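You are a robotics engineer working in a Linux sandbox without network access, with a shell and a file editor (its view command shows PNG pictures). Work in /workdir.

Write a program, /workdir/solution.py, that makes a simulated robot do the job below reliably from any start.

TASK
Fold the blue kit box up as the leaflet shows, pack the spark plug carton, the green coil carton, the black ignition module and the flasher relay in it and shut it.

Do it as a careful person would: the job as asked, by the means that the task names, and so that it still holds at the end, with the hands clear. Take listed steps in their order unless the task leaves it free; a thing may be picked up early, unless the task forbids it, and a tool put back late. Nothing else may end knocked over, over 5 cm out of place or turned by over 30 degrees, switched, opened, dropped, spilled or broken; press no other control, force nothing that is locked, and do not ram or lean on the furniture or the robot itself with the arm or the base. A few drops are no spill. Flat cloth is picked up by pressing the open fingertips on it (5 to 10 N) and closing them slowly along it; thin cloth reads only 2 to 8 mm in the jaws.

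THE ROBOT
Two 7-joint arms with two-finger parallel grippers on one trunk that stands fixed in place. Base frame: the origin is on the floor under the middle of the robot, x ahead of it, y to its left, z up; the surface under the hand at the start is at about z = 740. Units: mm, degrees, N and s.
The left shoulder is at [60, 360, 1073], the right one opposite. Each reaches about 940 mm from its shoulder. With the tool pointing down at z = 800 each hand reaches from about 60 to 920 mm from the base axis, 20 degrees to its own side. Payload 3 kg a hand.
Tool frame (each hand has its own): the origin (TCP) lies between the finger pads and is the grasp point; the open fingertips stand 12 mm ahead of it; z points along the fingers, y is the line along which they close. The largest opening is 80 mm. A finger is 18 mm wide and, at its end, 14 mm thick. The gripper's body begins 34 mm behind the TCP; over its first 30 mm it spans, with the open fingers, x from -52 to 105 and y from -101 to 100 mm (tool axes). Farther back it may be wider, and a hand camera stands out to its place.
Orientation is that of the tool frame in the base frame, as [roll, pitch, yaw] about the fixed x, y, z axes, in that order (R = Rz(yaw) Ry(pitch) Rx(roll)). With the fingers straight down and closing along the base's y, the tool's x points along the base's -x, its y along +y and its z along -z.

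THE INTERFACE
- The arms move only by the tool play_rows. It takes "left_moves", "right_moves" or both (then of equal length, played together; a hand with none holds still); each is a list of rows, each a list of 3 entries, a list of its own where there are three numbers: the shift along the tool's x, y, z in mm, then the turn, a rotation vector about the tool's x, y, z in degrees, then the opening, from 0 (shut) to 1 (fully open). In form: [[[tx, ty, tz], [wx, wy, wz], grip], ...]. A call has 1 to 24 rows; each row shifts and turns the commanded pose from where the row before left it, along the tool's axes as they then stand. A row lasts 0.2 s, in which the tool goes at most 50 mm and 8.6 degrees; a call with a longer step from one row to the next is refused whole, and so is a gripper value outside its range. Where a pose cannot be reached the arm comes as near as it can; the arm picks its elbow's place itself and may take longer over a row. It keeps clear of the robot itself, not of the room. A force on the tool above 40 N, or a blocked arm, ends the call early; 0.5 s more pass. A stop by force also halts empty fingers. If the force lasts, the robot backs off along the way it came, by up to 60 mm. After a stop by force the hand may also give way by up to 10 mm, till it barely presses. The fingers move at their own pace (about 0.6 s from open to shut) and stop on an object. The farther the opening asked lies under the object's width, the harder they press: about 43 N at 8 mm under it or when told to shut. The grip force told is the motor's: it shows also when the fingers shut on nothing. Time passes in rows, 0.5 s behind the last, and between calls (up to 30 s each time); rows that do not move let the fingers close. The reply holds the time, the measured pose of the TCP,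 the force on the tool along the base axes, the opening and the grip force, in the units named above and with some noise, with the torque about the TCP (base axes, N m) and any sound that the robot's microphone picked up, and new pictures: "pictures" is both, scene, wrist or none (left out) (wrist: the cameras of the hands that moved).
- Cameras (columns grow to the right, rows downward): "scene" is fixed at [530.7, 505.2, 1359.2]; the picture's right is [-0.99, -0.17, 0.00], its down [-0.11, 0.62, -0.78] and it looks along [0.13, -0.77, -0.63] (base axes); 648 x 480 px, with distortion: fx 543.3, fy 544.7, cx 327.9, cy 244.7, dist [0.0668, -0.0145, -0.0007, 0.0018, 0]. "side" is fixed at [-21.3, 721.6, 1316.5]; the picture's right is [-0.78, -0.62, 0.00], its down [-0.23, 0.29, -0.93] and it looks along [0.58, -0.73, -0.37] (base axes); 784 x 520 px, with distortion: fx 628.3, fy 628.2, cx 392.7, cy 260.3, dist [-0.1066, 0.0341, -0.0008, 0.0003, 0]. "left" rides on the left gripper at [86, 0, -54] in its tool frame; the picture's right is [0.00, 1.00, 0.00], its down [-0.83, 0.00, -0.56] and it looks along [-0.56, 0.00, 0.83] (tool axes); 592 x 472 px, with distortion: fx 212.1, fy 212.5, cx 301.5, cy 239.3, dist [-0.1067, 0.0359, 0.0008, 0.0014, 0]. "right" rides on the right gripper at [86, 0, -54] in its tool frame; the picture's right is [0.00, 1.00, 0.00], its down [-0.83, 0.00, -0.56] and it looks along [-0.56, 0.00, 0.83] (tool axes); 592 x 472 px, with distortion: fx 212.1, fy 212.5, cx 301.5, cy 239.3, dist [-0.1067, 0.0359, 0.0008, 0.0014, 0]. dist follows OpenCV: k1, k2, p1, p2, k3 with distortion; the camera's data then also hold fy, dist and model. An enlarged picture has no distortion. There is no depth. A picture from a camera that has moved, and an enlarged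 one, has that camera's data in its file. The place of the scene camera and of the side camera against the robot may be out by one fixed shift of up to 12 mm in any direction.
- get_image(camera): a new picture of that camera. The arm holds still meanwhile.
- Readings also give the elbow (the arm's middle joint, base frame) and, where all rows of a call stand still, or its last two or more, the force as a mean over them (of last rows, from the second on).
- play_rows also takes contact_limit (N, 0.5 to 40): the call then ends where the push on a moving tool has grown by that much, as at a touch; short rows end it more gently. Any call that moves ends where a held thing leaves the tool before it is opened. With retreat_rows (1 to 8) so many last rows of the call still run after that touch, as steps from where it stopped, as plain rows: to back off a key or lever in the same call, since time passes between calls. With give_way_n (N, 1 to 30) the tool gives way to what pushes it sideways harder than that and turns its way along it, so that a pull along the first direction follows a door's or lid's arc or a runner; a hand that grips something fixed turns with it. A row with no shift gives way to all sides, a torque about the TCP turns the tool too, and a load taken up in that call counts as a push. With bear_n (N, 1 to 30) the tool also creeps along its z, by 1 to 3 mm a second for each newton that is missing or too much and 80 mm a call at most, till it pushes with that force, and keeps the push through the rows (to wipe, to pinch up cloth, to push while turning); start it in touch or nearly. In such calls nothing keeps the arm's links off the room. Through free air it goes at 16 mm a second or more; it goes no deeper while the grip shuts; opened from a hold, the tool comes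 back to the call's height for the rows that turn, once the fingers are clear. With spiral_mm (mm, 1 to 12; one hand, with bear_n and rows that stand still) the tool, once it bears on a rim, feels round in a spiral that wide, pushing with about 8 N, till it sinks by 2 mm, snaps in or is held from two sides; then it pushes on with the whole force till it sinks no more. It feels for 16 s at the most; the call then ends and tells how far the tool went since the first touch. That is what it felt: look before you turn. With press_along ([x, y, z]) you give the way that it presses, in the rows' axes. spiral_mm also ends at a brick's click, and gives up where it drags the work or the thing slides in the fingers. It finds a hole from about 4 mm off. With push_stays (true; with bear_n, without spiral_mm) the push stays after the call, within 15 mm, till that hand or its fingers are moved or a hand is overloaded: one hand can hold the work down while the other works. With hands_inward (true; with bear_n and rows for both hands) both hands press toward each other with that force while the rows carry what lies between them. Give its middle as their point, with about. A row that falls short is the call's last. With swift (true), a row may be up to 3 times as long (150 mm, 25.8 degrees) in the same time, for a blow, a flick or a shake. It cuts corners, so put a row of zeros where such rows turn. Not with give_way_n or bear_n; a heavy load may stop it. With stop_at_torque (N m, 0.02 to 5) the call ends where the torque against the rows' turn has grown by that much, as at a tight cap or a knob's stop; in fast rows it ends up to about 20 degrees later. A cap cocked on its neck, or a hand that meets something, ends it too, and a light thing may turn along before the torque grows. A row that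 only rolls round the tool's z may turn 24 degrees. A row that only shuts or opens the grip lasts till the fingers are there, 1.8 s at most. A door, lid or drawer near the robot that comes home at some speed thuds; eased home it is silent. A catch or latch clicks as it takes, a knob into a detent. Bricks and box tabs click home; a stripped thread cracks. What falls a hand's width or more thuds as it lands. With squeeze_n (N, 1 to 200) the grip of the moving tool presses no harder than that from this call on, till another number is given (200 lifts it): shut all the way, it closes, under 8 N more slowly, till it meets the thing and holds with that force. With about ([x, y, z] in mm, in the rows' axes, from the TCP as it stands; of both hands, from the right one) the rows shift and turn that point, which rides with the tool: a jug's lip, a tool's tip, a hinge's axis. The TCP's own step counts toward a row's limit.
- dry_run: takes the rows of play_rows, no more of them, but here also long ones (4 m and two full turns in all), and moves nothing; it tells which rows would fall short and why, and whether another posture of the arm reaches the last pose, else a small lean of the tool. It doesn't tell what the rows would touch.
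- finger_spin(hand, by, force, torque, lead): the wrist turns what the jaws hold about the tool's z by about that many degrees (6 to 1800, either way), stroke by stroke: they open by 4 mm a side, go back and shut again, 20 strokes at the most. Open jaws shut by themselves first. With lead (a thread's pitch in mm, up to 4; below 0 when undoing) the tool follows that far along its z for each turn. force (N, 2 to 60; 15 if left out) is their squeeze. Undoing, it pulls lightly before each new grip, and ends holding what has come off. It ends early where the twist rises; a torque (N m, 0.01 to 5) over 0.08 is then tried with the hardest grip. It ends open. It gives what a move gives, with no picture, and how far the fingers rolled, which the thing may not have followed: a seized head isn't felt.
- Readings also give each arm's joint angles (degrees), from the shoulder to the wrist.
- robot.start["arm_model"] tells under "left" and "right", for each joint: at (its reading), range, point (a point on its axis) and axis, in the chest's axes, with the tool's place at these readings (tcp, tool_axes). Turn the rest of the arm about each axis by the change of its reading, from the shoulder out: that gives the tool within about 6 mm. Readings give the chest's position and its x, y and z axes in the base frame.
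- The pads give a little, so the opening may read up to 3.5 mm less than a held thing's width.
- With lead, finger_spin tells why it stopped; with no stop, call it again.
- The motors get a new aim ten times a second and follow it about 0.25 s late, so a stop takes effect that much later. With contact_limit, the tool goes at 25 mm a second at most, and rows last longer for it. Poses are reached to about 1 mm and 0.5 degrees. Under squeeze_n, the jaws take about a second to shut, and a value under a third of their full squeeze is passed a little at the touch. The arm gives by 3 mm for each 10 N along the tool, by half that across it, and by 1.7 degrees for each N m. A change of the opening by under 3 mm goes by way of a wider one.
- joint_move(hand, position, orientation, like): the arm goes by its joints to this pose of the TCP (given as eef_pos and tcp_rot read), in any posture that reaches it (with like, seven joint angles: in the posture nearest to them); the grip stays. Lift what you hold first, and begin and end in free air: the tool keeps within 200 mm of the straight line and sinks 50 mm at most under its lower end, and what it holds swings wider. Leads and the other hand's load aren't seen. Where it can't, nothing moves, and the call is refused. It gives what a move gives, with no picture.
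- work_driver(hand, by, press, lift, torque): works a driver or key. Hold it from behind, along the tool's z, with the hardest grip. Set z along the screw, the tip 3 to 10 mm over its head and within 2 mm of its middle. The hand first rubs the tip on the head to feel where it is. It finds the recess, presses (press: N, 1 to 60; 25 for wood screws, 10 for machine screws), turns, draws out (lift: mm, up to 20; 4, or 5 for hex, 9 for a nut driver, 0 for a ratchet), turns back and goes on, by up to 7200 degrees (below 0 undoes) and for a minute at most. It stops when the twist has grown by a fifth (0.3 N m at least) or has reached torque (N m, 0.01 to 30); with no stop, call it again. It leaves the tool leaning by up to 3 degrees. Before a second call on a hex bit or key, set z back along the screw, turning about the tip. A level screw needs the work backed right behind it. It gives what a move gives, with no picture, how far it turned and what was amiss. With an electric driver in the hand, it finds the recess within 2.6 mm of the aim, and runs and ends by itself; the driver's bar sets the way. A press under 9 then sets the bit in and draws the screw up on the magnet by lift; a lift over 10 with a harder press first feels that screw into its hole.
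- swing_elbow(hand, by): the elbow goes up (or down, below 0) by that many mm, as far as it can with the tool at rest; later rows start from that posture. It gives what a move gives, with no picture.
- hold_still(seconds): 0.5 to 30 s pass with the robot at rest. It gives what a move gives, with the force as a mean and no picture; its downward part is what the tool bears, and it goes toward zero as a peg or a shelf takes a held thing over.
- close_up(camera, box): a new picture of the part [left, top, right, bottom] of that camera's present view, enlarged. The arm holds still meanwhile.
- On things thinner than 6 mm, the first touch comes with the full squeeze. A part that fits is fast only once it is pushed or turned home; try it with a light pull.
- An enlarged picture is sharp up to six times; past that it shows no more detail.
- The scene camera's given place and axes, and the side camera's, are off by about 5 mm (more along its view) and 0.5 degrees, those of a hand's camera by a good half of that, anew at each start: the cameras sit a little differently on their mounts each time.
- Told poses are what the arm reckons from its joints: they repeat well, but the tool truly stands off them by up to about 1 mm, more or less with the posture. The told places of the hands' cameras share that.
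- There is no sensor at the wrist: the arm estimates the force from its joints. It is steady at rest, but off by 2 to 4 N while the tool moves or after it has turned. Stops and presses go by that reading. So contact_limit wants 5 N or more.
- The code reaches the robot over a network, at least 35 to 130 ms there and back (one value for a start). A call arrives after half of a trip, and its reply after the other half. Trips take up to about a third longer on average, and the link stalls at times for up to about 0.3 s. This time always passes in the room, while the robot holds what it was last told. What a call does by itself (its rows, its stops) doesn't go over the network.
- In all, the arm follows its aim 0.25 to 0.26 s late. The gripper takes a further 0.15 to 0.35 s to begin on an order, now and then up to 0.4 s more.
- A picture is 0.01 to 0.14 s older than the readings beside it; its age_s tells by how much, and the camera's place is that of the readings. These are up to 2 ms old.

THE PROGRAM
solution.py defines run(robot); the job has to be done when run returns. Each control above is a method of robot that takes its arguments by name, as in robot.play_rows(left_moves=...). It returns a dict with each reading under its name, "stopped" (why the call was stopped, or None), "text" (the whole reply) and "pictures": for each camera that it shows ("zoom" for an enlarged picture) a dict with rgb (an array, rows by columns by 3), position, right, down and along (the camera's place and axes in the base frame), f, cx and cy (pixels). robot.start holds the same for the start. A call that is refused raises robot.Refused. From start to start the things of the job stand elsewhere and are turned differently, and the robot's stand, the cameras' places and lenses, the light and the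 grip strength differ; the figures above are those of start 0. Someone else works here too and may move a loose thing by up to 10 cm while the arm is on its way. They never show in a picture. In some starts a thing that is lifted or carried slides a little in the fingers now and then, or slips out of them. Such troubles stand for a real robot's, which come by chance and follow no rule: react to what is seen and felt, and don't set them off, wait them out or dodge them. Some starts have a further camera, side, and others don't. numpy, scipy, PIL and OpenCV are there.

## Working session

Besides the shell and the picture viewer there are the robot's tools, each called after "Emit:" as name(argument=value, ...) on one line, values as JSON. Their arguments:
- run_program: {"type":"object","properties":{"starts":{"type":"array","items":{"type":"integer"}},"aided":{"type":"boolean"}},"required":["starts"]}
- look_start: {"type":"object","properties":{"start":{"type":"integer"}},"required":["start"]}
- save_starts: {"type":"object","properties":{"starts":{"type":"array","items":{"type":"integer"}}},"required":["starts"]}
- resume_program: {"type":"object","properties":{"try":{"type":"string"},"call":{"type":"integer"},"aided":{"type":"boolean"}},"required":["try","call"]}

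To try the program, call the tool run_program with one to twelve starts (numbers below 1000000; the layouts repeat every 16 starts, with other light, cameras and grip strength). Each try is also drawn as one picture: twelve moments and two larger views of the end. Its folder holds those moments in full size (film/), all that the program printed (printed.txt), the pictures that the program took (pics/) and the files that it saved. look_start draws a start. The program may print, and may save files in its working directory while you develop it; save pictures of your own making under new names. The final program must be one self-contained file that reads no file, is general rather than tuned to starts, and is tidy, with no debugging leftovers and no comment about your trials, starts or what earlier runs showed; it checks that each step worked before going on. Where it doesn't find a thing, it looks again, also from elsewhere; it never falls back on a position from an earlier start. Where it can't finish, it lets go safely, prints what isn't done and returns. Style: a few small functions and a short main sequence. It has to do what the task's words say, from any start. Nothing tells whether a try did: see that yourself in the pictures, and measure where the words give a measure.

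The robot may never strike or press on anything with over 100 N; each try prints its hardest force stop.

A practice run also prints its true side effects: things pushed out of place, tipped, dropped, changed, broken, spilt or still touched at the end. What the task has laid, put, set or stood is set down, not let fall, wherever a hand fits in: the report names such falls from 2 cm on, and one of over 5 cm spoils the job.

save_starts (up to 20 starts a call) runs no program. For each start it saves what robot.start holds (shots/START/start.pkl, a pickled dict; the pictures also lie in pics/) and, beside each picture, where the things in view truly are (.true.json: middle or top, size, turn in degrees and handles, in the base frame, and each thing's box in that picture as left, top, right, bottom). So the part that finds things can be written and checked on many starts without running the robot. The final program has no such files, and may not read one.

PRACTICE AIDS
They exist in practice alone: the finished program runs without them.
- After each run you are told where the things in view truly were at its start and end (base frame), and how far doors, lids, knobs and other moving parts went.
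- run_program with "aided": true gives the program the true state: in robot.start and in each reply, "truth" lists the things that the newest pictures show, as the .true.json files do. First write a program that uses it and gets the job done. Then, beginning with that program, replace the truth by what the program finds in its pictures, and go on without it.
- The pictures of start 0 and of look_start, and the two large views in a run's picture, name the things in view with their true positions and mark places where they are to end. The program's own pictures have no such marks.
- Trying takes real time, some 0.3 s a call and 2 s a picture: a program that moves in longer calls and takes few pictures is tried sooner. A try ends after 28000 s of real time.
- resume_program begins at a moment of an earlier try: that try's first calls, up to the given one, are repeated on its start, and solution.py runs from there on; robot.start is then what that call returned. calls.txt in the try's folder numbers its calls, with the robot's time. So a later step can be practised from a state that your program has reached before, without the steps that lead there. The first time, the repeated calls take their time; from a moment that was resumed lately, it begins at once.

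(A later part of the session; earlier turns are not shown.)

```bash
cd /workdir && cat src/c_see.py
```

```text
# ---------------------------------------------------------------- seeing

COLOURS = {  # lowest and highest (warmth, greenness), once the light's cast is taken out
    'wood': ((0.125, -0.03), (0.25, 0.05)), 'card': ((-1, -0.08), (-0.14, 0.03)), 'grey': ((-0.06, -0.035), (0.07, 0.035)),
    'red': ((0.05, -1), (1, -0.1)), 'green': ((-1, 0.09), (1, 1))}


class Room(namedtuple('Room', 'front rear wall end easel easel_from easel_to')):
    """The table's long edges (x), its two ends (y) and the foot of the leaflet's easel (x, y, y)."""

    def on_table(self, points, margin=0):
        x, y = points[..., 0], points[..., 1]
        beside_easel = (x < self.easel - margin) | (y < self.easel_from - margin) | (y > self.easel_to + margin)
        return beside_easel & (np.min([x - self.front, self.rear - x, y - self.wall, self.end - y], 0) > margin)

    def leaflet(self):
        return np.array([(self.easel + z / 4, y, TABLE + z) for y in (self.easel_from, self.easel_to) for z in (0, 150)])


def depth_in_blue(blueness):
    """Each pixel's signed distance from the edge of the blue, which is put halfway up the local contrast."""
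    blueness, window = np.minimum(blueness, 0.25), np.ones((9, 9))
    level = np.clip((0.25 + cv2.erode(blueness, window)) / 2, 0.03, 0.16)
    blue = cv2.resize(blueness - level, None, fx=3, fy=3) > 0
    inside, outside = (cv2.distanceTransform(np.uint8(mask), cv2.DIST_L2, 5) for mask in (blue, ~blue))
    return cv2.resize(inside - outside, blueness.shape[::-1], interpolation=cv2.INTER_AREA) / 3


class View:
    """A new picture from a hand's camera, sorted by colour."""

    def __init__(self, hand):
        self.hand = hand
        self.picture = picture = hand.robot.get_image(camera=hand.name)['pictures'][hand.name]
        self.eye = np.array(picture['position'], float)
        self.axes = np.c_[picture['right'], picture['down'], picture['along']]
        self.lens = np.array([[picture['f'], 0, picture['cx']], [0, picture.get('fy', picture['f']), picture['cy']], [0, 0, 1]])
        self.distortion = np.array(picture.get('dist', np.zeros(5)), float)
        rgb = cv2.GaussianBlur(picture['rgb'].astype(np.float32), (0, 0), 0.6) + 3
        self.ground, self.clear = self.trace(rgb.shape[:2])
        wood = rgb[self.clear & (np.abs(self.ground - WORK_AREA) < (150, 400)).all(2) & (rgb[..., 0] > 1.35 * rgb[..., 2])]
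        if len(wood) > 5000:
            hand.gains = np.float32((0.42, 0.34, 0.24) / np.median(wood, axis=0))
        brightness = rgb @ hand.gains
        red, green, blue = cv2.split(rgb * hand.gains / brightness[..., None])
        tint = cv2.merge([red - blue, green - (red + blue) / 2])
        self.maps = {name: cv2.inRange(tint, *bounds) // 255 for name, bounds in COLOURS.items()}
        self.maps['black'] = self.maps['grey'] * (brightness < 0.6)
        things = cv2.morphologyEx(1 - self.maps['wood'] - self.maps['card'], cv2.MORPH_OPEN, np.ones((3, 3)))
        self.maps['any'] = cv2.morphologyEx(things, cv2.MORPH_CLOSE, np.ones((5, 5)))
        self.depth_in_card = depth = depth_in_blue(blue - red)
        contrast = np.hypot(*np.gradient(np.log(cv2.GaussianBlur(rgb.sum(2), (0, 0), 1.2))))
        self.maps['cover'] = np.clip(depth, -1, 1)
        self.maps['edge'] = np.clip(np.maximum(12 * contrast * (depth > -3), 2.5 - np.abs(depth)), 0.3, 1) - 0.5

    def trace(self, shape):
        """Where each pixel looks on the table's plane, and which look down steeply and past the fingers."""
        pixels = np.float32(np.indices(shape)[::-1].transpose(1, 2, 0))
        flat = cv2.undistortPoints(pixels.reshape(-1, 1, 2), self.lens, self.distortion).reshape(pixels.shape)
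        rays = np.dstack([flat, np.ones(shape)]) @ self.axes.T
        slope = rays[..., :2] / np.maximum(-rays[..., 2:], 1e-3)
        past_fingers = flat[..., 1] < np.where(np.abs(flat[..., 0]) < self.hand.gap / 250, 0.7, 0.24)
        return self.eye[:2] + slope * (self.eye[2] - TABLE), (np.linalg.norm(slope, axis=2) < 2) & past_fingers

    def project(self, points):
        ray = ((points - self.eye) @ self.axes - self.hand.mount[:3]) @ turn(self.hand.mount[3:], 1)
        flat = np.clip(ray[..., :2] / np.maximum(ray[..., 2:], 1e-3), -3, 3)
        k1, k2, p1, p2, k3 = self.distortion
        rr = (flat ** 2).sum(-1, keepdims=True)
        bent = flat * (1 + rr * (k1 + rr * (k2 + rr * k3)) + 2 * flat @ [[p2], [p1]]) + rr * (p2, p1)
        return bent @ self.lens[:2, :2] + self.lens[:2, 2]

    def sample(self, image, points, beyond=0.0):
        return map_coordinates(image, np.moveaxis(self.project(points), -1, 0)[::-1], float, order=1, cval=beyond)

    def silhouette(self, *bodies, hollow=False):
        """A mask of the pixels that these convex sets of points cover, or only outline."""
        mask = np.zeros(self.clear.shape, np.uint8)
        for body in bodies:
            hull = cv2.convexHull(np.int32(16 * np.clip(self.project(body), -999, 1999)))
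            if hollow:
                cv2.polylines(mask, [hull], True, 1, shift=4)
            else:
                cv2.fillConvexPoly(mask, hull, 1, shift=4)
        return mask

    def total(self, image, *bodies, hollow=False):
        mask = self.silhouette(*bodies, hollow=hollow)
        return cv2.mean(image, mask)[0] * cv2.countNonZero(mask)

    def mean(self, image, body):
        return self.total(image, body) / (1 + cv2.contourArea(cv2.convexHull(np.float32(self.project(body)))))

    def edge_distance(self, points):
        """How many pixels the points lie inside (+) or outside (-) the blue card's outline."""
        return self.sample(self.depth_in_card, points, 99)


def table_grid(spacing, height=0):
    xs, ys = np.arange(430, 1030, spacing), np.arange(-780, 380, spacing)
    return np.stack(np.meshgrid(xs, ys, TABLE + height, indexing='ij'), -1)[:, :, 0]


def longest_run(flags, values):
    runs, count = label(flags)
    if not count:
        raise Trouble('the table does not look as expected')
    inside = values[runs == np.argmax(np.bincount(runs)[1:]) + 1]
    return inside[0], inside[-1]


def find_room(views):
    grid = table_grid(3)
    xs, ys = grid[:, 0, 0], grid[0, :, 1]
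    wood, card = (np.max([view.sample(view.maps[name] * view.clear, grid) for view in views], 0) > 0.5 for name in ('wood', 'card'))
    wall, end = longest_run((wood | card)[(xs > 550) & (xs < 800)].mean(0) > 0.2, ys)
    across = (ys > wall) & (ys < end)
    front, rear = longest_run(wood[:, across].mean(1) > 0.1, xs)
    first, last = longest_run(across & (wood[(xs > 890) & (xs < 930)].mean(0) < 0.3), ys)
    leaflet = ~(wood | card)[:, (ys > first) & (ys < last)]
    easel, _ = longest_run((xs > 780) & (leaflet.mean(1) > 0.15), xs)
    return Room(front, rear, wall, end, easel - 5, first - 25, last + 25)


def misfit(distances, cap):
    """Rim points may lie hidden within the blue, so those outside it count for more."""
    return np.where(distances > 0, np.minimum(distances, cap), np.minimum(-distances, 2 * cap)).mean(-1)


def search_box(box, views):
    """Put the box at the pose, anywhere on the table, whose outline fits the pictures best."""
    shifts = table_grid(14)[5:30, 25:68].reshape(-1, 1, 3) - TABLE * Z
    shape, above, found = Box((0, 0, 0), box.angles), 9 * TABLE * Z, []
    outline = shape.rims(above)[shape.on_outline(above)][::4]
    for yaw in range(0, 360, 5):
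        costs = sum(misfit(view.edge_distance(outline @ turn(Z, -yaw) + shifts), 10) for view in views)
        found.append((costs.min(), *shifts[costs.argmin(), 0, :2], yaw))
    box.pose = np.array(min(found)[1:], float)


def likeness(box, view):
    """How well the card covers the blue, and how much of its rims lies on edges."""
    panels = box.panels(view.eye)
    return view.total(view.maps['cover'], *panels) / 4 + view.total(view.maps['edge'], *panels, hollow=True)


def scan_creases(box, views, names):
    """Try every angle for the named creases, one by one and all together."""
    def score(angles):
        change = sum(abs(angles[name] - expected[name]) for name in names)
        return sum(likeness(Box(box.pose, angles), view) for view in views) - 0.15 * change
    expected, singly = box.angles, [[name] for name in names]
    for group in [*singly[::-1], names, *singly] if len(names) > 1 else singly:
        angles = np.arange(-35 if 'ear' in group[0] else 0, 120, 2.5)
        box.angles = max(box.angles, *[{**box.angles, **dict.fromkeys(group, angle)} for angle in angles], key=score)


def fit_outline(box, views, apply, spreads, scales):
    """Least squares on the card's outline; apply() sets the unknowns, which are expected within their spreads of 0."""
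    def residuals(change, scale):
        apply(change * spreads)
        distances = np.concatenate([view.edge_distance(box.rims(view.eye)[shown[view]]) for view in views]) / scale
        return np.r_[distances / np.hypot(1, distances), change]
    change, shown = np.zeros(len(spreads)), {view: box.on_outline(view.eye) for view in views}
    for scale in scales:
        change = least_squares(lambda values: residuals(values - 1, scale), change + 1, max_nfev=20).x - 1
    apply(change * spreads)


def fit_box(box, views, scales):
    """Refine the box's pose and its folded creases; what the pictures do not show stays as it was."""
    pose, folded = box.pose, {name: angle for name, angle in box.angles.items() if abs(angle) > 10}

    def apply(change):
        box.pose = pose + change[:3]
        box.angles.update({name: angle + more for (name, angle), more in zip(folded.items(), change[3:])})
    fit_outline(box, views, apply, np.r_[10, 10, 4, [5] * len(folded)], scales)


def fit_mount(hand, box, views):
    """Correct a camera's mounting so that its views of the flat blank agree with one another."""
    pose = box.pose

    def apply(change):
        box.pose, hand.mount = pose + change[:3], change[3:]
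    fit_outline(box, views, apply, np.r_[10, 10, 4, [5] * 3, [0.5] * 3], (10, 4, 1.5))


def climb(score, start, steps):
    """The place of a score's nearest peak."""
    best, height = np.array(start, float), score(start)
    for scale in (1, 0.5, 0.25, 0.1):
        while True:
            trials = best + scale * np.r_[np.diag(steps), -np.diag(steps)]
            heights = [score(trial) for trial in trials]
            if max(heights) <= height:
                break
            best, height = trials[np.argmax(heights)], max(heights)
    return best


def colour_peaks(part, matching, room):
    """The few places on the table where most pixels match the part."""
    grid = table_grid(4, 0.7 * part.shape[2])
    colour = np.max([view.sample(image > 0.5, grid) for view, image in matching.items()], 0) * room.on_table(grid, -20)
    colour = cv2.GaussianBlur(colour, (0, 0), part.shape[0] / 12)
    peaks = (colour == cv2.dilate(colour, np.ones((15, 15)))) & (colour > 0.03 + colour.max() / 4)
    return grid[peaks][np.argsort(-colour[peaks])[:4], :2]


def find_part(part, evidence, room):
    """Fit a part's outline wherever its colour shows, and keep the best fit. False if nothing is like it."""
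    def cover(pose, shape):
        return sum(view.total(image, part.corners(pose, shape)) for view, image in matching.items())

    def quality(fit):
        return max(view.mean(image, part.corners(*fit)) for view, image in evidence.items())
    matching = {view: np.minimum(image, 0.35 + cv2.dilate(view.maps[part.colour], np.ones((11, 11))))
                for view, image in evidence.items()}
    candidates = []
    for middle in colour_peaks(part, matching, room):
        fits = [(climb(lambda pose: cover(pose, shape), (*middle, yaw), (6, 6, 15)), shape)
                for shape in part.shapes for yaw in range(0, shape[3], 45)]
        fits = [fit for fit in fits if quality(fit) > 0.4 and room.on_table(fit[0], -8)]
        if fits:  # to count as tipped over, a part must fit clearly better so
            candidates.append(max(fits, key=lambda fit: cover(*fit) - 0.15 * abs(cover(*fit)) * part.shapes.index(fit[1])))
    part.pose, part.shape = max(candidates, key=quality, default=(part.pose, part.shape))
    return bool(candidates)


def find_parts(cell, views, wanted):
    """Those of the wanted parts that the views show; plain colours come first, and each part hides its pixels from the rest."""
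    evidence = {}
    for view in views:
        vivid = view.maps['red'] + view.maps['green'] > 0
        thing = np.where(vivid | cell.room.on_table(view.ground, 4), 2.0 * view.maps['any'] - 1, 0.3 * view.maps['grey'])
        evidence[view] = cv2.blur(thing * view.clear * (vivid | (view.silhouette(cell.room.leaflet()) == 0)), (3, 3))
    found = set()
    for part in sorted(cell.parts, key=lambda part: (part in wanted, ('green', 'red', 'black', 'any').index(part.colour))):
        if part in wanted and find_part(part, evidence, cell.room):
            found.add(part)
        if part.pose is not None:
            for view, image in evidence.items():
                image[cv2.dilate(view.silhouette(part.corners(part.pose)), np.ones((7, 7))) > 0] = 0
    return found
```

```bash
cd /workdir && cat src/d_handle.py; cat src/dev.py; cat ed.py
```

```text
# ---------------------------------------------------------------- keeping track

class Cell:
    """The two hands and all that is known of the table."""

    def __init__(self, robot):
        self.robot = robot
        self.left, self.right = self.hands = Hand(robot, 'left'), Hand(robot, 'right')
        self.box, self.parts, self.room = Box(WORK_POSE), kit_parts(), None

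    def loose(self):
        return [part for part in self.parts if part.pose is None or not self.box.holds(part.rim(part.pose), -6)]


def astray(box, view):
    """Does much of the box's supposed outline lie on bare table, or much blue round about it?"""
    rims, cover = box.rims(view.eye), view.silhouette(*box.panels(view.eye))
    bare = (view.sample(view.maps['wood'], rims) > 0.5) & (view.edge_distance(rims) < -5)
    ring = cv2.dilate(cover, np.ones((25, 25))) - cv2.dilate(cover, np.ones((19, 19)))
    return bare.mean() > 0.07 or cv2.mean(view.maps['card'], ring)[0] > 0.18


def track(box, views, *creases):
    """Bring the box's pose and the named creases up to date.

    If that fails and there are views from both sides, search for the box, and at last doubt every crease.
    """
    known, fallbacks = box.angles, [(True, creases), (True, [*PANELS][1:])] if len(views) > 1 else []
    for search, names in [(False, creases), *fallbacks]:
        seen = Box(box.pose, dict(known))
        if search:
            search_box(seen, views)
        fit_box(seen, views, (8, 4, 1.5) if search else (4, 1.5))
        scan_creases(seen, views, names)
        fit_box(seen, views, (2, 1))
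        if not any(astray(seen, view) for view in views):
            box.pose = seen.pose
            return known.update({name: seen.angles[name] for name in names})
    raise Trouble('the box does not look as expected')


def look(box, hand, lookout, *creases):
    way = box.at(*lookout, gap=JAW)
    hand.travel(way, 90)
    hand.move(way)
    track(box, [View(hand)], *creases)


def withdraw(cell, lookouts=LOOKOUTS[0]):
    """Raise both hands to where their cameras see the whole table."""
    play({hand: hand.route(Way(np.array([*place, TABLE + 260]), tool(-X, 8), JAW), 110)
          for hand, place in zip(cell.hands, lookouts)}, roaming=True)


def survey(cell):
    """Find the box and the loose parts; from other places too if need be."""
    views, missing = [], (loose := set(cell.loose()))
    for lookouts in LOOKOUTS:
        withdraw(cell, lookouts)
        views += [View(hand) for hand in cell.hands]
        with suppress(Trouble):
            cell.room = cell.room or find_room(views)
            track(cell.box, views[-2:])
            missing = loose - find_parts(cell, views, loose)
            if not missing:
                return None if lookouts is LOOKOUTS[0] else withdraw(cell)
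    raise Trouble('cannot make out the ' + (' or the '.join(part.name for part in missing) or 'box'))


# ---------------------------------------------------------------- handling the parts

def hand_blocks(gap):
    """Opposite corners, in tool axes, of the blocks that make up a hand."""
    blocks = [((-26, -104, -130), (26, 104, -34)), ((-53, -20, -88), (-26, 20, -44)), ((78, -18, -88), (112, 18, -48)),
              ((26, -8, -105), (80, 8, -70)), ((-50, -50, -260), (50, 50, -130))]
    for sign, (half, thick, start, end) in product((1, -1), ((14, 26, -34, -6), (9, 14, -6, TIP))):
        blocks.append(((-half, sign * gap / 2, start), (half, sign * (gap / 2 + thick), end)))
    return np.sort(blocks, axis=1)


def other_rims(cell, part):
    return np.concatenate([other.rim(other.pose) for other in cell.parts if other is not part])


def is_free(cell, way, part):
    """Is there room at this waypoint for a hand that is after the given part?"""
    room, blocks = cell.room, hand_blocks(way.gap)
    x, y, z = (np.array([corner for block in blocks for corner in product(*block.T)]) @ way.axes.T + way.place).T
    at_easel = (x > room.easel + 0.25 * (z - TABLE) - 5) & (y > room.easel_from) & (y < room.easel_to)
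    if at_easel.any() or y.min() < room.wall + 7 or z.min() < TABLE + 3:
        return False
    rims = cell.box.rims(way.place)
    points = np.concatenate([rims[rims[:, 2] > TABLE + 8] - 3 * Z, other_rims(cell, part)])
    points = ((points - way.place) @ way.axes)[:, None]
    return not ((points > blocks[:, 0] - 3) & (points < blocks[:, 1] + 3)).all(2).any()


def hand_for(cell, y):
    return cell.left if y > -150 else cell.right


def first_possible(cell, hand, part, choices):
    """Of (cost, waypoint) pairs, the cheapest waypoint that is free and in reach."""
    ways = (way for _, way in sorted(choices, key=lambda choice: choice[0]))
    return next((way for way in ways if is_free(cell, way, part) and hand.reaches(way)), None)


def plan_grasp(cell, hand, part, square):
    """A square grasp is upright and straight across the part's width, as the box's walls demand."""
    length, width, height, symmetry = part.shape
    place = np.r_[part.pose[:2], TABLE + max(22, height - 11)]
    leans, skews = ([0], [0]) if square else ((0, -10, 10, -20, 20, -30), (0, -15, 15, -30, 30))
    choices = []
    for lean, skew, heading in product(leans, skews, range(0, 360, symmetry if square else min(symmetry, 90))):
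        span = width if heading % symmetry == 0 else length
        axes = tool(np.r_[polar(1, part.pose[2] + heading + skew), 0], lean)
        cost = abs(lean) + 1.5 * abs(skew) + span - width + hand.strain(axes) / 10
        choices += [(cost - margin, Way(place, axes, span + margin + abs(skew) / 3)) for margin in (24, 12)]
    return first_possible(cell, hand, part, [choice for choice in choices if choice[1].gap <= JAW])


def pick(cell, hand, part, square):
    """Look at the part from close above until it stays where it was seen, then grip it."""
    settled = False
    for _ in range(5):
        grasp = plan_grasp(cell, hand, part, square)
        if grasp is None:
            raise Trouble(f'no room to grip the {part.name}')
        hand.travel(grasp, 120)
        if settled:
            break
        before = part.pose
        if not find_parts(cell, [View(hand)], [part]):
            raise Trouble(f'the {part.name} is not where it was')
        settled = np.linalg.norm((part.pose - before)[:2]) < 12
    hand.move(Way(grasp.place + 30 * Z, step=20))
    if hand.move(grasp._replace(step=4), contact_limit=8):
        raise Trouble(f'the fingers met something beside the {part.name}')
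    hand.grip(0, squeeze=35)
    if not part.shape[1] - 5 < hand.read('width') < (part.shape[1] + 7 if square else grasp.gap - 3):
        hand.grip(grasp.gap)
        raise Trouble(f'the {part.name} is not properly in the jaws')
    hand.laden = True


def held_at(hand, part, x, y, heading, floor=0):
    """The waypoint, with the camera's side turned to that heading, at which a part that has just been gripped rests at x, y."""
    spin = turn(Z, heading - 180 - hand.roll(hand.axes))
    place = spin @ (hand.place - [*part.pose[:2], 0]) + [x, y, floor]
    return Way(place, spin @ hand.axes, min(JAW, hand.read('width') + 7))


def carried_pose(hand, part, way):
    """Where a part that has just been gripped will be when the hand is at the waypoint."""
    place = way.axes @ hand.axes.T @ ([*part.pose[:2], 0] - hand.place) + way.place
    return np.r_[place[:2], part.pose[2] + hand.roll(way.axes) - hand.roll(hand.axes)]


def clearance(cell, part, way):
    """How high the part has to be lifted to pass over what lies on its way."""
    points = np.concatenate([cell.box.rims(way.place), other_rims(cell, part)])
    distances = cdist(points[:, :2], np.linspace(part.pose[:2], way.place[:2], 30)).min(1)
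    under_hand = 45 * (distances > 60) * (way.axes[2, 2] < -0.99)
    return np.max((points[:, 2] - under_hand)[distances < 140], initial=TABLE) - TABLE + 14


def put(cell, hand, part, way):
    """Carry the gripped part to the waypoint, lower it until it rests and let go."""
    if way is None:
        raise Trouble(f'no room to set the {part.name} down')
    lift, pose = clearance(cell, part, way), carried_pose(hand, part, way)
    hand.move(Way(hand.place + lift * Z, step=15))
    hand.travel(way._replace(gap=0), hand.place[2] - TABLE)
    hand.move(Way(way.place + min(lift, 60) * Z, step=25))
    hand.move(Way(way.place + 8 * Z, step=5), Way(way.place - Z, step=2.5), contact_limit=6)
    hand.grip(way.gap)
    hand.laden, part.pose = False, pose
    hand.rise(110)


def work_zone(box):
    """A map, 1 mm to the cell, of where the card and the hands will sweep the table."""
    goal = Box(WORK_POSE)
    areas = [goal.point(np.c_[trapezium(half, start, half, end), [0] * 4])
             for half, start, end in ((175, -190, 378), (35, -262, 0), (253, 225, 290))]
    for share in np.linspace(0, 2, 41):
        areas.append(Box(on_the_way(box, min(share, 1), max(share - 1, 0)), box.angles).rims(2 * TABLE * Z))
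    zone = np.zeros((1400, 1100), np.uint8)
    for area in areas:
        cv2.fillConvexPoly(zone, cv2.convexHull(np.int32(area[:, :2] + (0, 900))), 1)
    return cv2.dilate(zone, np.ones((19, 19)))


def in_zone(zone, points):
    return map_coordinates(zone, (points[:, 1] + 900, points[:, 0]), order=0).any()


def parking_place(cell, hand, part):
    """The nearest waypoint that leaves the gripped part out of the way, with room for a square grasp."""
    zone, others, choices = cv2.dilate(work_zone(cell.box), np.ones((17, 17))), other_rims(cell, part)[:, :2], []
    for x, y, heading in product(range(530, 800, 15), range(-640, 260, 10), (90, 180, 270)):
        if zone[y + 900, x] or hand is not hand_for(cell, y) or np.hypot(x - 60, y - 360 * hand.side) > 755:
            continue
        way = held_at(hand, part, x, y, heading)
        rim = part.rim(carried_pose(hand, part, way))
        if in_zone(zone, rim) or not cell.room.on_table(rim, 12).all() or cdist(rim[:, :2], others).min() < 50:
            continue
        if is_free(cell, Way(way.place - 8 * Y + 8 * X, tool(np.r_[polar(1, heading), 0]), way.gap + 12), part):
            choices.append((np.linalg.norm(way.place - hand.place) + hand.strain(way.axes) / 3, way))
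    return first_possible(cell, hand, part, choices)


def packing_place(cell, hand, part):
    """The waypoint that leaves the gripped part in the box, as near its own slot as there is room."""
    box, others, choices = cell.box, other_rims(cell, part)[:, :2], []
    for dx, dy, spin in product(range(-120, 121, 6), range(-90, 91, 6), (0, 90, 180, 270)):
        x, y, _ = box.point((part.slot[0] + dx, part.slot[1] + dy, 0))
        if box.holds(np.array([[x, y, 0]]), 18):
            way = held_at(hand, part, x, y, box.pose[2] + part.slot[2] + spin, CARD)
            rim = part.rim(carried_pose(hand, part, way))
            if box.holds(rim, 6) and cdist([*rim[:, :2], (x, y)], others).min() > 6:
                choices.append((np.hypot(dx, dy) + spin % 180 / 3 + hand.strain(way.axes) / 100, way))
    return first_possible(cell, hand, part, choices)


def drag(hand, way, shift, force):
    """Press on something flat and slide it over the table."""
    hand.travel(way, 70)
    hand.move(Way(way.place + 18 * Z), Way(way.place + 3 * Z, step=8))
    hand.press(force)
    hand.move(Way(hand.place + np.r_[shift, 0], step=8), bear_n=force, press_along=(hand.axes.T @ -Z).tolist())
    hand.rise(70)


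def pull_out(cell, hand, part):
    """Slide a part that no grasp can reach toward the middle of the table."""
    top = np.r_[part.pose[:2], TABLE + part.shape[2] + 2]
    choices = []
    for heading, lean in product((0, 180), (0, -10, 10, -20, 20, -30)):
        axes = tool(np.r_[polar(1, part.pose[2] + heading + 90), 0], lean)
        choices.append((abs(lean), Way(top - axes @ (9 * np.sign(lean), 0, TIP), axes, 25)))
    way = first_possible(cell, hand, part, choices)
    if way is None:
        raise Trouble(f'cannot get at the {part.name}')
    across = way.axes[:2, 0] / np.linalg.norm(way.axes[:2, 0])
    drag(hand, way, 40 * across * np.sign(across @ (WORK_AREA - part.pose[:2])), 5)


def can_grasp(cell, part, square=False):
    return plan_grasp(cell, hand_for(cell, part.pose[1]), part, square) is not None


def relocate(cell, part, packing=False):
    """Bring a part one move nearer to being parked, or packed; a neighbour that hems it in goes first."""
    if not can_grasp(cell, part):
        close = [other for other in cell.loose() if cdist(other.rim(other.pose), part.rim(part.pose)).min() < 45]
        part, packing = next((other for other in close if can_grasp(cell, other)), part), False
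    hand = hand_for(cell, part.pose[1])
    if packing and can_grasp(cell, part, square=True):
        pick(cell, hand, part, square=True)
        put(cell, hand, part, packing_place(cell, hand, part))
    elif can_grasp(cell, part):
        pick(cell, hand, part, square=False)
        put(cell, hand, part, parking_place(cell, hand, part))
    else:
        pull_out(cell, hand, part)
    survey(cell)


def clear_table(cell):
    """Move the loose parts out of the way of the folding."""
    for _ in range(8):
        zone = work_zone(cell.box)
        parts = [part for part in cell.loose() if in_zone(zone, part.rim(part.pose))]
        if not parts:
            return
        relocate(cell, max(parts, key=lambda part: (can_grasp(cell, part), part.shape[2])))
    raise Trouble('parts still lie in the way')


# ---------------------------------------------------------------- placing the box

def on_the_way(box, slid, turned):
    """The box's pose once these shares of the shift and of the turn to the work pose are made; it swerves round the easel."""
    degrees = wrap(WORK_POSE[2] - box.pose[2])
    middle = box.point(MIDDLE) + slid * misplacement(box) - abs(degrees) / 5 * np.sin(np.pi * turned) * X
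    yaw = box.pose[2] + turned * degrees
    return np.r_[(middle - turn(Z, yaw) @ MIDDLE)[:2], yaw]


def misplacement(box):
    return Box(WORK_POSE).point(MIDDLE) - box.point(MIDDLE)


def slide_blank(cell):
    """Slide the flat blank to where both hands reach it."""
    box = cell.box
    for _ in range(6):
        clear_table(cell)
        shift = misplacement(box)[:2]
        if np.linalg.norm(shift) < 25:
            return
        drag(cell.right, Way(box.point(MIDDLE) + (TIP + CARD) * Z, tool(-X), JAW), DRAG_GAIN * shift, 7)
        box.pose[:2] += shift
        survey(cell)
    raise Trouble('the blank will not slide into place')


def square_up(cell):
    """Take the box by an upright side and bring it to the work pose."""
    box, hand = cell.box, cell.right
    for _ in range(4):
        clear_table(cell)
        degrees = wrap(WORK_POSE[2] - box.pose[2])
        if abs(degrees) < 5 and np.linalg.norm(misplacement(box)) < 18:
            return
        end = max(SIDES, key=lambda end: box.angles[f'{end} side'])
        outward, upward = polar(40, box.angles[f'{end} side'])
        point, axes = (SIDES[end] * (86 + outward), 0, upward), tool(Y if degrees > 0 else -Y)
        ways = [Box(on_the_way(box, share, share)).at(point, axes, 0 * Z, step=10) for share in np.linspace(0, 1, 13)]
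        hand.travel(ways[0]._replace(gap=30), 90)
        hand.move(ways[0])
        hand.grip(0)
        hand.move(*ways, swing=4)
        hand.grip(30)
        box.pose = np.array(WORK_POSE, float)
        survey(cell)
    raise Trouble('the box will not turn into place')


def calibrate(cell):
    """Learn how each camera sits on its hand from three views of the flat blank."""
    for hand in cell.hands:
        views = []
        for camera_side, y, height in ((Y, 90, 110), (X, 40, 190), (-Y, -30, 110)):
            hand.travel(Box(WORK_POSE).at((0, y, height), tool(camera_side)))
            views.append(View(hand))
        withdraw(cell)
        fit_mount(hand, cell.box, views)
        if any(astray(cell.box, view) for view in views):
            hand.mount = np.zeros(6)
            raise Trouble('the views of the blank do not agree')

# ======== dev harness
import pickle, builtins, os, time, traceback
np.set_printoptions(precision=1,suppress=True,linewidth=250)
def print(*a):
    with open('log.txt','a') as f: builtins.print(*a,file=f)
SHORT={n:''.join(w[0] for w in n.split()).upper() if ' ' in n else n for n in PANELS}; SHORT.update({'far wing':'FWG','near wing':'NWG'})
class Spy:
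    def __init__(s,r): s.r=r; s.start={'arm_model':AM,**r.start}; s.Refused=r.Refused; s.T={}; s.fresh={}; s.n=0; s.t=r.start['t']; s.pics=[]; s.verbose=False; s.note(r.start)
    def note(s,r):
        tr=r.get('truth') or []
        if isinstance(tr,dict): tr=tr.get('things',tr)
        for t in tr:
            n=t['name'].replace('blue kit box ','').replace('right ','near ').replace('left ','far ').replace('lid ','').replace('black ','').replace('green ',''); s.T[n]=s.fresh[n]=t
    def __getattr__(s,k):
        def call(**kw):
            s.n+=1
            try: r=getattr(s.r,k)(**kw)
            except s.Refused as e: print('    REFUSED #%d'%s.n,k,str(e)[:200]); raise
            if k=='get_image': s.note(r); s.pics.append((s.n,kw['camera'],r['pictures'][kw['camera']]))
            elif k!='dry_run':
                s.t=r['t']; s.fresh={}
                ex=[l[:150] for l in r['text'].split('\n') if not l.startswith(('t:','left_','right_','chest','left joints','right joints','stops so'))]
                hs=[h for h in ('left','right') if h+'_moves' in kw]
                F=max([np.linalg.norm(r[h+'_ft_force']) for h in hs]+[0])
                if r['stopped'] and 'contact_limit' not in kw or [e for e in ex if 'push stays' not in e and 'bear' not in e and 'as was asked' not in e] or (F>13 and 'bear_n' not in kw) or s.verbose: print('    #%d t=%.0f'%(s.n,s.t),r['stopped'] and r['stopped'][:50],ex[:3],*['%s %s F%s w%.1f'%(h[0],np.array(r[h+'_eef_pos']),np.array(r[h+'_ft_force']),r[h+'_width']) for h in hs])
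                g=gap_between(r['left_joint angles'],r['right_joint angles']); door=r['right_elbow'][1]+412
                with open('arms.txt','a') as f: builtins.print(s.n,'%.0f %s'%g,'door %.0f'%door,k[0],*[np.int32(r[h+k]) for h in ('left_','right_') for k in ('eef_pos','elbow','joint angles')],file=f)
                if g[0]<15 or door<15: print('    CLOSE #%d %.0f %s door %.0f'%(s.n,*g,door))
            return r
        return call
def spy(name,after):
    f=globals()[name]
    def g(*a,**k):
        try: r=f(*a,**k)
        except Trouble: after(None,*a,**k); raise
        after(r,*a,**k); return r
    globals()[name]=g
def dump(kind,views,**k):
    pickle.dump(dict(kind=kind,pics=[(v.hand.name,v.picture,v.hand.mount,v.hand.gains) for v in views],T=dict(SPY.T),fresh=set(SPY.fresh),room=CELL.room and tuple(CELL.room),**k),open('d%04d_%s.pkl'%(SPY.n,kind),'wb'))
_track=track
def track(box,views,*creases):
    dump('box',views,pose=box.pose,angles=dict(box.angles),creases=creases)
    try: _track(box,views,*creases)
    finally:
        t=SPY.fresh.get('blue kit box'); e=t and np.r_[box.pose[:2]-t['centre'][:2],wrap(box.pose[2]-t['yaw'])]
        print('  #%d t=%.0f box'%(SPY.n,SPY.t),''.join(v.hand.name[0] for v in views),box.pose,'err',e,' '.join('%s=%.0f%s'%(SHORT[n],a,'/%.0f'%SPY.fresh[n]['now'] if n in SPY.fresh else '') for n,a in box.angles.items() if abs(a)>3 or n in SPY.fresh and abs(SPY.fresh[n]['now'])>3))
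_fp=find_parts
def find_parts(c,views,wanted):
    dump('parts',views,parts=[(p.pose,p.shape) for p in c.parts],wanted=[p.name for p in wanted])
    F=_fp(c,views,wanted); o=['NOT:'+p.name.split()[0] for p in wanted if p not in F and len(views)>1]
    for p in F:
        t=SPY.fresh.get(p.name); o.append('%s%s%s%s'%(p.name.split()[0],np.int32(p.pose),'*'*p.shapes.index(p.shape),'e'+str(np.int32(np.round(np.r_[p.pose[:2]-t['centre'][:2],wrap(p.pose[2]-t['yaw'],p.shape[3])]))) if t else ''))
    print('  #%d parts'%SPY.n,' '.join(' '.join(o).split()).replace('[ ','[')); return F
spy('fit_mount',lambda r,h,b,v:(dump('mount',v,pose=b.pose),print('  mount',h.name,np.round(h.mount,2).tolist(),b.pose,SPY.T.get('blue kit box',{}).get('centre'),SPY.T.get('blue kit box',{}).get('yaw'))))
spy('pick',lambda r,c,h,p,square:print('  #%d pick'%SPY.n,p.name,h.name,h.place,'roll %.0f lean %.0f'%(h.roll(h.axes),-np.degrees(np.arcsin(h.axes[2,0]))),'w',h.read('width')))
spy('put',lambda r,c,h,p,w:print('  #%d put'%SPY.n,p.name,w and w.place))
spy('find_room',lambda r,v:print('  room',r and np.array(r)))
def state(c): return dict(box=(c.box.pose,c.box.angles),parts=[(p.pose,p.shape) for p in c.parts],room=c.room and tuple(c.room),hands=[(h.mount,h.gains,h.clicks) for h in c.hands])
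def load(c,f):
    S=pickle.load(open(f,'rb')); c.box=Box(*S['box']); c.box.angles.setdefault('floor',0); c.room=Room(*S['room'])
    for p,q in zip(c.parts,S['parts']): p.pose,p.shape=q
    for h,q in zip(c.hands,S['hands']): h.mount,h.gains,h.clicks=q
_ud=Hand.undrift
def ud(h):
    e=h.place-h.read('eef_pos'); _ud(h)
    if abs(e).max()>2: print('    drift #%d'%SPY.n,h.name[0],e)
Hand.undrift=ud
_lg=let_go
def let_go(c):
    import sys
    print('  TROUBLE #%d'%SPY.n,str(sys.exc_info()[1])[:150],[(f.name,f.lineno) for f in traceback.extract_tb(sys.exc_info()[2])][1:5]); _lg(c)
def run(robot):
    global SPY,CELL
    SPY=Spy(robot); SPY.Refused=robot.Refused; CELL=c=Cell(SPY); t0=time.time()
    try:
        if RESUME: load(c,RESUME)
        for i,step in list(enumerate(STEPS.values()))[FIRST:LAST]:
            print('STEP',i,step.__name__,'#%d t=%.0f real %.0f'%(SPY.n,SPY.t,time.time()-t0)); pickle.dump(state(c),open('state%d.pkl'%i,'wb'))
            SPY.verbose=i in VERBOSE
            def once(c):
                try: step(c)
                except Trouble as e: raise RuntimeError(e)
            attempt(c,step if NTRIES>1 else once)
        print('END #%d t=%.0f real %.0f'%(SPY.n,SPY.t,time.time()-t0)); pickle.dump(state(c),open('state%d.pkl'%(i+1),'wb'))
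        withdraw(c)
    except Exception as e: print('#%d'%SPY.n,''.join(traceback.format_exception(e.__context__ or e))[-500:]); SPY.get_image(camera='scene')
def sub(f,a,b):
    f=F(f); s=open(f).read(); assert s.count(a)==1,(f,a,s.count(a)); open(f,'w').write(s.replace(a,b))
def between(f,a,z,b):
    f=F(f); s=open(f).read(); i=s.index(a); j=s.index(z,i) if z else len(s); open(f,'w').write(s[:i]+b+s[j:])
def F(f):
    import glob
    return glob.glob('/workdir/src/%s_*.py'%f)[0] if len(f)==1 else '/workdir/src/'+f
```

```bash
cd /workdir && ls runs | tail -12; for d in runs/100_*; do echo == $d; ./lf ${d##*/} 'STEP 4' 9 170; done; for d in runs/098_*; do echo == $d; ./lf ${d##*/} 'STEP 4' 6 170 | grep -E 'FW='|head -2; done
```

```text
098_start122
098_start123
098_start124
098_start125
098_start126
099_start124
100_start124
100_start127
100_start128
100_start130
100_start131
100_start137
== runs/100_start124
STEP 4 fold_front #288 t=439 real 385
 #302 t=455 box lr [597.3 -104.9 183.1] err [-0.7 -1.9 0.1] NBE=-24/-23 FBE=-15
 #317 t=475 box l [597.9 -103.8 182.9] err [-1.1 -0.8 -0.1] NBE=-24/-23 FBE=-15
 #330 t=499 box l [599.1 -104.3 182.6] err [-0.9 -0.3 -0.4] WT=2/5 NBE=-24/-23 FBE=-15
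 #334 t=508 None [] l [603.4 84.1 754. ] F[-1.8 15.7 1.9] w0.0
 #343 t=522 box l [599.5 -105.2 182.4] err [-1.5 -0.2 0.4] FW=13/11 WT=2/7 NBE=-24/-23 FBE=-15
 #369 t=567 None ['heard: click, click'] l [615.7 -34.9 759.6] F[-5.7 4.5 20.3] w6.8
 #389 t=590 box l [601.5 -109.9 182.8] err [-0.5 -1.9 -0.2] IW=40/89 NBE=-24/-23 FBE=-15
STEP 5 fold_back_ears #389 t=590 real 565
== runs/100_start127
STEP 4 fold_front #285 t=427 real 401
 #299 t=442 box lr [590.3 -111.5 179.1] err [0.3 0.5 0.1] NBE=-14/-14 FBE=-20/-20
 #313 t=463 box l [590.9 -111.2 179.1] err [-0.1 0.8 0.1] NBE=-14/-14 FBE=-20
 #326 t=486 box l [591.2 -110.3 179. ] err [-0.8 2.7 0. ] FW=12/10 WT=0/6 IW=5/-0 NBE=-14/-14 FBE=-20
 #364 t=556 None ['heard: click, click'] l [610.7 -40.5 759.2] F[-1.6 5.4 17.9] w6.5
 #384 t=579 box l [592.4 -112.2 179.2] err [-0.6 0.8 0.2] IW=40/90 NBE=-14/-14 FBE=-20
STEP 5 fold_back_ears #384 t=579 real 586
 #394 t=591 box lr [593.2 -112.4 178.8] err [0.2 0.6 -0.2] NBE=-14/-14 FBE=-20/-20
 #403 t=604 box l [592.2 -112.7 179.2] err [-0.8 0.3 0.2] NBE=-14 FBE=-20/-20
== runs/100_start128
STEP 4 fold_front #303 t=482 real 450
 #315 t=496 box lr [592. -112.7 179.1] err [-0. 1.3 0.1] NBE=-15/-15 FBE=-20/-19
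 #331 t=518 box l [593.7 -114.2 178.4] err [0.7 -0.2 -0.6] NBE=-15/-15 FBE=-20
 #344 t=542 box l [594.4 -112.8 178.2] err [0.4 1.2 -0.8] FW=8/10 WT=8/8 IW=8/-0 NBE=-15/-15 FBE=-20
 #358 t=567 box l [595. -112.3 178. ] err [0. 2.7 0. ] FW=9/10 WT=8/8 IW=8/-0 NBE=-15/-15 FBE=-20
 TROUBLE #358 the front wall does not stand [('fold_front', 1088), ('fold_until', 1014)]
 #374 t=586 box lr [594.3 -112.8 178.5] err [0.3 2.2 0.5] FW=9/10 WT=8/8 IW=8/-0 NBE=-15/-15 FBE=-20/-19
 #390 t=610 box l [595.5 -112.6 178. ] err [0.5 2.4 -0. ] FW=9/10 WT=8/8 IW=8/-0 NBE=-15/-15 FBE=-20
 #403 t=634 box l [596.3 -112.9 177.8] err [0.3 2.1 -0.2] FW=9/10 WT=8/8 IW=8/-0 NBE=-15/-15 FBE=-20
== runs/100_start130
STEP 4 fold_front #321 t=483 real 462
 #334 t=498 box lr [601.4 -104.8 181.7] err [-1.6 -1.8 -0.3] NBE=-21/-21 FBE=-16
 #348 t=518 box l [602.2 -102.4 181.4] err [-0.8 0.6 0.4] NBE=-21/-21 FBE=-16
 #361 t=542 box l [602.6 -100. 181.2] err [-1.4 3. 0.2] FW=8/11 WT=8/5 IW=8/-0 NBE=-21/-21 FBE=-16
 #365 t=552 None [] l [611.5 86.9 753.2] F[-4.1 11.1 6.5] w0.0
 #374 t=566 box l [603.5 -99.7 181.1] err [-0.5 4.3 0.1] FW=9/12 WT=8/5 IW=8/-0 NBE=-21/-21 FBE=-16
 TROUBLE #374 the front wall does not stand [('fold_front', 1088), ('fold_until', 1014)]
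 #390 t=586 box lr [602.6 -104.9 181.4] err [-1.4 -0.9 0.4] FW=9/12 WT=8/5 IW=8/-0 NBE=-21/-21 FBE=-16
 #405 t=608 box l [602.9 -99.9 181.1] err [-1.1 3.1 0.1] FW=9/12 WT=8/5 IW=8/-0 NBE=-21/-21 FBE=-16
== runs/100_start131
STEP 4 fold_front #290 t=436 real 398
 #302 t=449 box lr [590.9 -110.8 180. ] err [-0.1 -0.8 -0. ] NBE=-27/-26 FBE=-16/-16
 #317 t=470 box l [591. -109.8 179.4] err [-1. 0.2 0.4] NBE=-27/-26 FBE=-16
 #330 t=493 box l [591.8 -108. 179.2] err [-1.2 3. 0.2] FW=5/2 WT=0/5 IW=5/-2 NBE=-27/-26 FBE=-16
 #344 t=517 box l [592.2 -108.9 179.1] err [-0.8 2.1 0.1] FW=14/12 WT=0/6 IW=5/-0 NBE=-27/-26 FBE=-16
 #370 t=560 None ['heard: click, click'] l [612.4 -40. 759.6] F[-3.6 3.6 20.4] w6.5
 #389 t=581 box l [593.8 -111.8 179.2] err [-0.2 0.2 0.2] IW=40/90 NBE=-27/-26 FBE=-16
STEP 5 fold_back_ears #389 t=581 real 580
 #399 t=593 box lr [594.3 -112.2 179.7] err [0.3 -0.2 0.7] NBE=-27/-26 FBE=-16/-16
== runs/100_start137
STEP 4 fold_front #285 t=450 real 400
 #298 t=465 box lr [590.6 -109.9 180.7] err [0.6 1.1 -0.3] NBE=-23/-22 FBE=-22/-22
 #313 t=486 box l [592.3 -109.9 180.8] err [0.3 1.1 -0.2] NBE=-23/-22 FBE=-22
 #326 t=509 box l [592.6 -110.6 180.7] err [0.6 0.4 0.7] FW=12/11 WT=0/6 NBE=-23/-22 FBE=-22
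 #352 t=556 None ['heard: click, click'] l [611.2 -41.3 759.2] F[-2.8 0.6 20. ] w6.5
 #371 t=579 box l [593.9 -112.6 180.9] err [0.9 1.4 -0.1] IW=38/89 NBE=-23/-22 FBE=-22
STEP 5 fold_back_ears #371 t=579 real 554
 #381 t=590 box lr [593.6 -112.5 180.7] err [0.6 1.5 -0.3] NBE=-23/-22 FBE=-22/-22
 #389 t=603 box l [593.9 -113. 180.9] err [0.9 1. -0.1] NBE=-23 FBE=-22/-22
== runs/098_start119
== runs/098_start120
== runs/098_start121
== runs/098_start122
== runs/098_start123
== runs/098_start124
== runs/098_start125
== runs/098_start126
```

```bash
cd /workdir && diff src_ok093/e_fold.py src/e_fold.py; cat x3.py; cat xlib.py; ./ls_ 100
```

```text
93d92
<     watched = [name] + [child for child, panel in PANELS.items() if panel.parent == name]
95c94
<         look(box, hand, lookout, *watched)
---
>         look(box, hand, lookout, *branch(name))
132a132,136
> def lift_front(cell, name):
>     arc = [roll_point(*angles, 51) for angles in ((1, 6), (3, 14), (7, 20), (12, 22), (20, 22), (28, 20), (36, 18), (44, 16))]
>     prise(cell.left, fingertip(cell.box, name, -12 * X, tool(-Y, -12)), 108.5, arc)
> 
> 
168,169c172
<     box, hand = cell.box, cell.left
<     creases = 'front wall', 'wall top', 'inner wall'
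---
>     box, hand, creases = cell.box, cell.left, branch('front wall')
171,176c174,175
<     look(box, hand, FRONT_LOOKOUT, *creases)
<     folded = sum(box.angles[name] for name in creases)
<     if folded < 20:
<         arc = [roll_point(*angles, 51.5) for angles in ((1, 6), (3, 14), (7, 20), (12, 22), (20, 22), (28, 20), (36, 18), (44, 16))]
<         prise(hand, fingertip(box, 'front wall', -12 * X, tool(-Y, -4)), 109.5, arc)
<     if folded < 245:
---
>     fold_until(cell, hand, 'front wall', 10, FRONT_LOOKOUT, lift_front)
>     if sum(box.angles[name] for name in creases) < 245:
188a188
>     box.angles.update(dict.fromkeys([*creases, 'near front ear', 'far front ear'], 90))
def exp(c):
    load(c,'/workdir/runs/098_start124/state4.pkl'); box,hand=c.box,c.left; L=108.5
    g=globals(); P=print; g['print']=lambda *a:0
    box.pose=tp(c,('left',)); R={}
    for k in range(7):
      for lean,z,ov in product((-4,-12),(-1.5,-3),(3,5,7.5)):
        tip=fingertip(box,'front wall',-12*X,tool(-Y,lean)); r=R.setdefault((lean,z,ov),[])
        hand.move(tip(L+7,30)); hand.undrift()
        try:
            hand.move(tip(L+7,20),tip(L+7,4,8),tip(L+7,z,2),tip(L-ov,z,2.5),Way(),squeeze_n=200); F=hand.read('ft_force')
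            hand.move(*[tip(*roll_point(*a,56.5-ov),4) for a in ((1,6),(2,9))])
            tp(c,('left',)); a=sum(SPY.T[n]['now'] for n in ('front wall','wall top','inner wall'))
            r.append('%s%.0f,%.0f'%('' if a>4 else 'X',F[1],F[2]))
            hand.move(tip(L+7,12,12))
        except Trouble as e:
            r.append('STOP'); hand.move(tip(L+7,12,12))
            with suppress(Trouble): c.right.press(25)
        box.pose=tp(c,('left',))
      P(k,box.pose)
    for k,r in R.items(): P(k,*r)
def tp(c,cams=('right',)):
    for k in cams: SPY.get_image(camera=k)
    t=SPY.T['blue kit box']; return np.r_[t['centre'][:2],t['yaw']%360]
def rep(c,h,tag,cams=('left','right')):
    p=tp(c,cams); print(tag,'#%d'%SPY.n,'d',(h.read('eef_pos')-h.place)@c.box.axes(),'F',h.read('ft_force')@c.box.axes(),'w',h.read('width'),p,' '.join('%s=%.0f'%(SHORT[n],SPY.fresh[n]['now']) for n in PANELS if n in SPY.fresh and abs(SPY.fresh[n]['now'])>3))
== 100_start124 0:#0 1:#104 2:#176 3:#230 4:#288 5:#389 6:#433 7:#500 8:#532 9:#732 END #788 t=1227 real 1314 clicks 2 picks 9
  TROUBLE #591 the ignition module is not properly in the jaws [pack, relocate, g, pick]
BW=88 lid=93/93 flap=65/87 NWG=94/91 FWG=93 
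== 100_start127 0:#0 1:#87 2:#160 3:#229 4:#285 5:#384 6:#429 7:#492 8:#525 9:#668 END #726 t=1143 real 1317 clicks 2 picks 6
BW=89 lid=92/92 flap=63/88 NWG=91/89 FWG=93 
== 100_start128 0:#0 1:#103 2:#175 3:#245 4:#303 clicks 0 picks 2
  TROUBLE #358 the front wall does not stand [fold_front, fold_until]
  TROUBLE #417 the front wall does not stand [fold_front, fold_until]
  TROUBLE #476 the front wall does not stand [fold_front, fold_until]
  TROUBLE #534 the front wall does not stand [fold_front, fold_until]
  TROUBLE #593 the front wall does not stand [fold_front, fold_until]
  TROUBLE #652 the front wall does not stand [fold_front, fold_until]

== 100_start130 0:#0 1:#137 2:#211 3:#265 4:#321 5:#463 6:#506 7:#570 8:#627 9:#795 END #853 t=1333 real 1500 clicks 2 picks 8
  TROUBLE #374 the front wall does not stand [fold_front, fold_until]
BW=87 lid=93/92 flap=63/87 NWG=94/91 FWG=92 
== 100_start131 0:#0 1:#93 2:#165 3:#231 4:#290 5:#389 6:#434 7:#530 8:#565 9:#739 END #796 t=1211 real 1380 clicks 2 picks 7
  TROUBLE #491  right hand):  40 N [fold_wings_and_flap, fold_until, fold_up, prise]
BW=87 lid=93/93 flap=64/87 NWG=93/91 FWG=91 
== 100_start137 0:#0 1:#79 2:#152 3:#225 4:#285 5:#371 6:#414 7:#479 8:#513 9:#645 END #702 t=1143 real 1246 clicks 2 picks 6
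  TROUBLE #24 the flasher relay is not properly in the jaws [slide_blank, clear_table, relocate, g]
BW=89 lid=92/93 flap=65/87 NWG=93/90 FWG=94 
```

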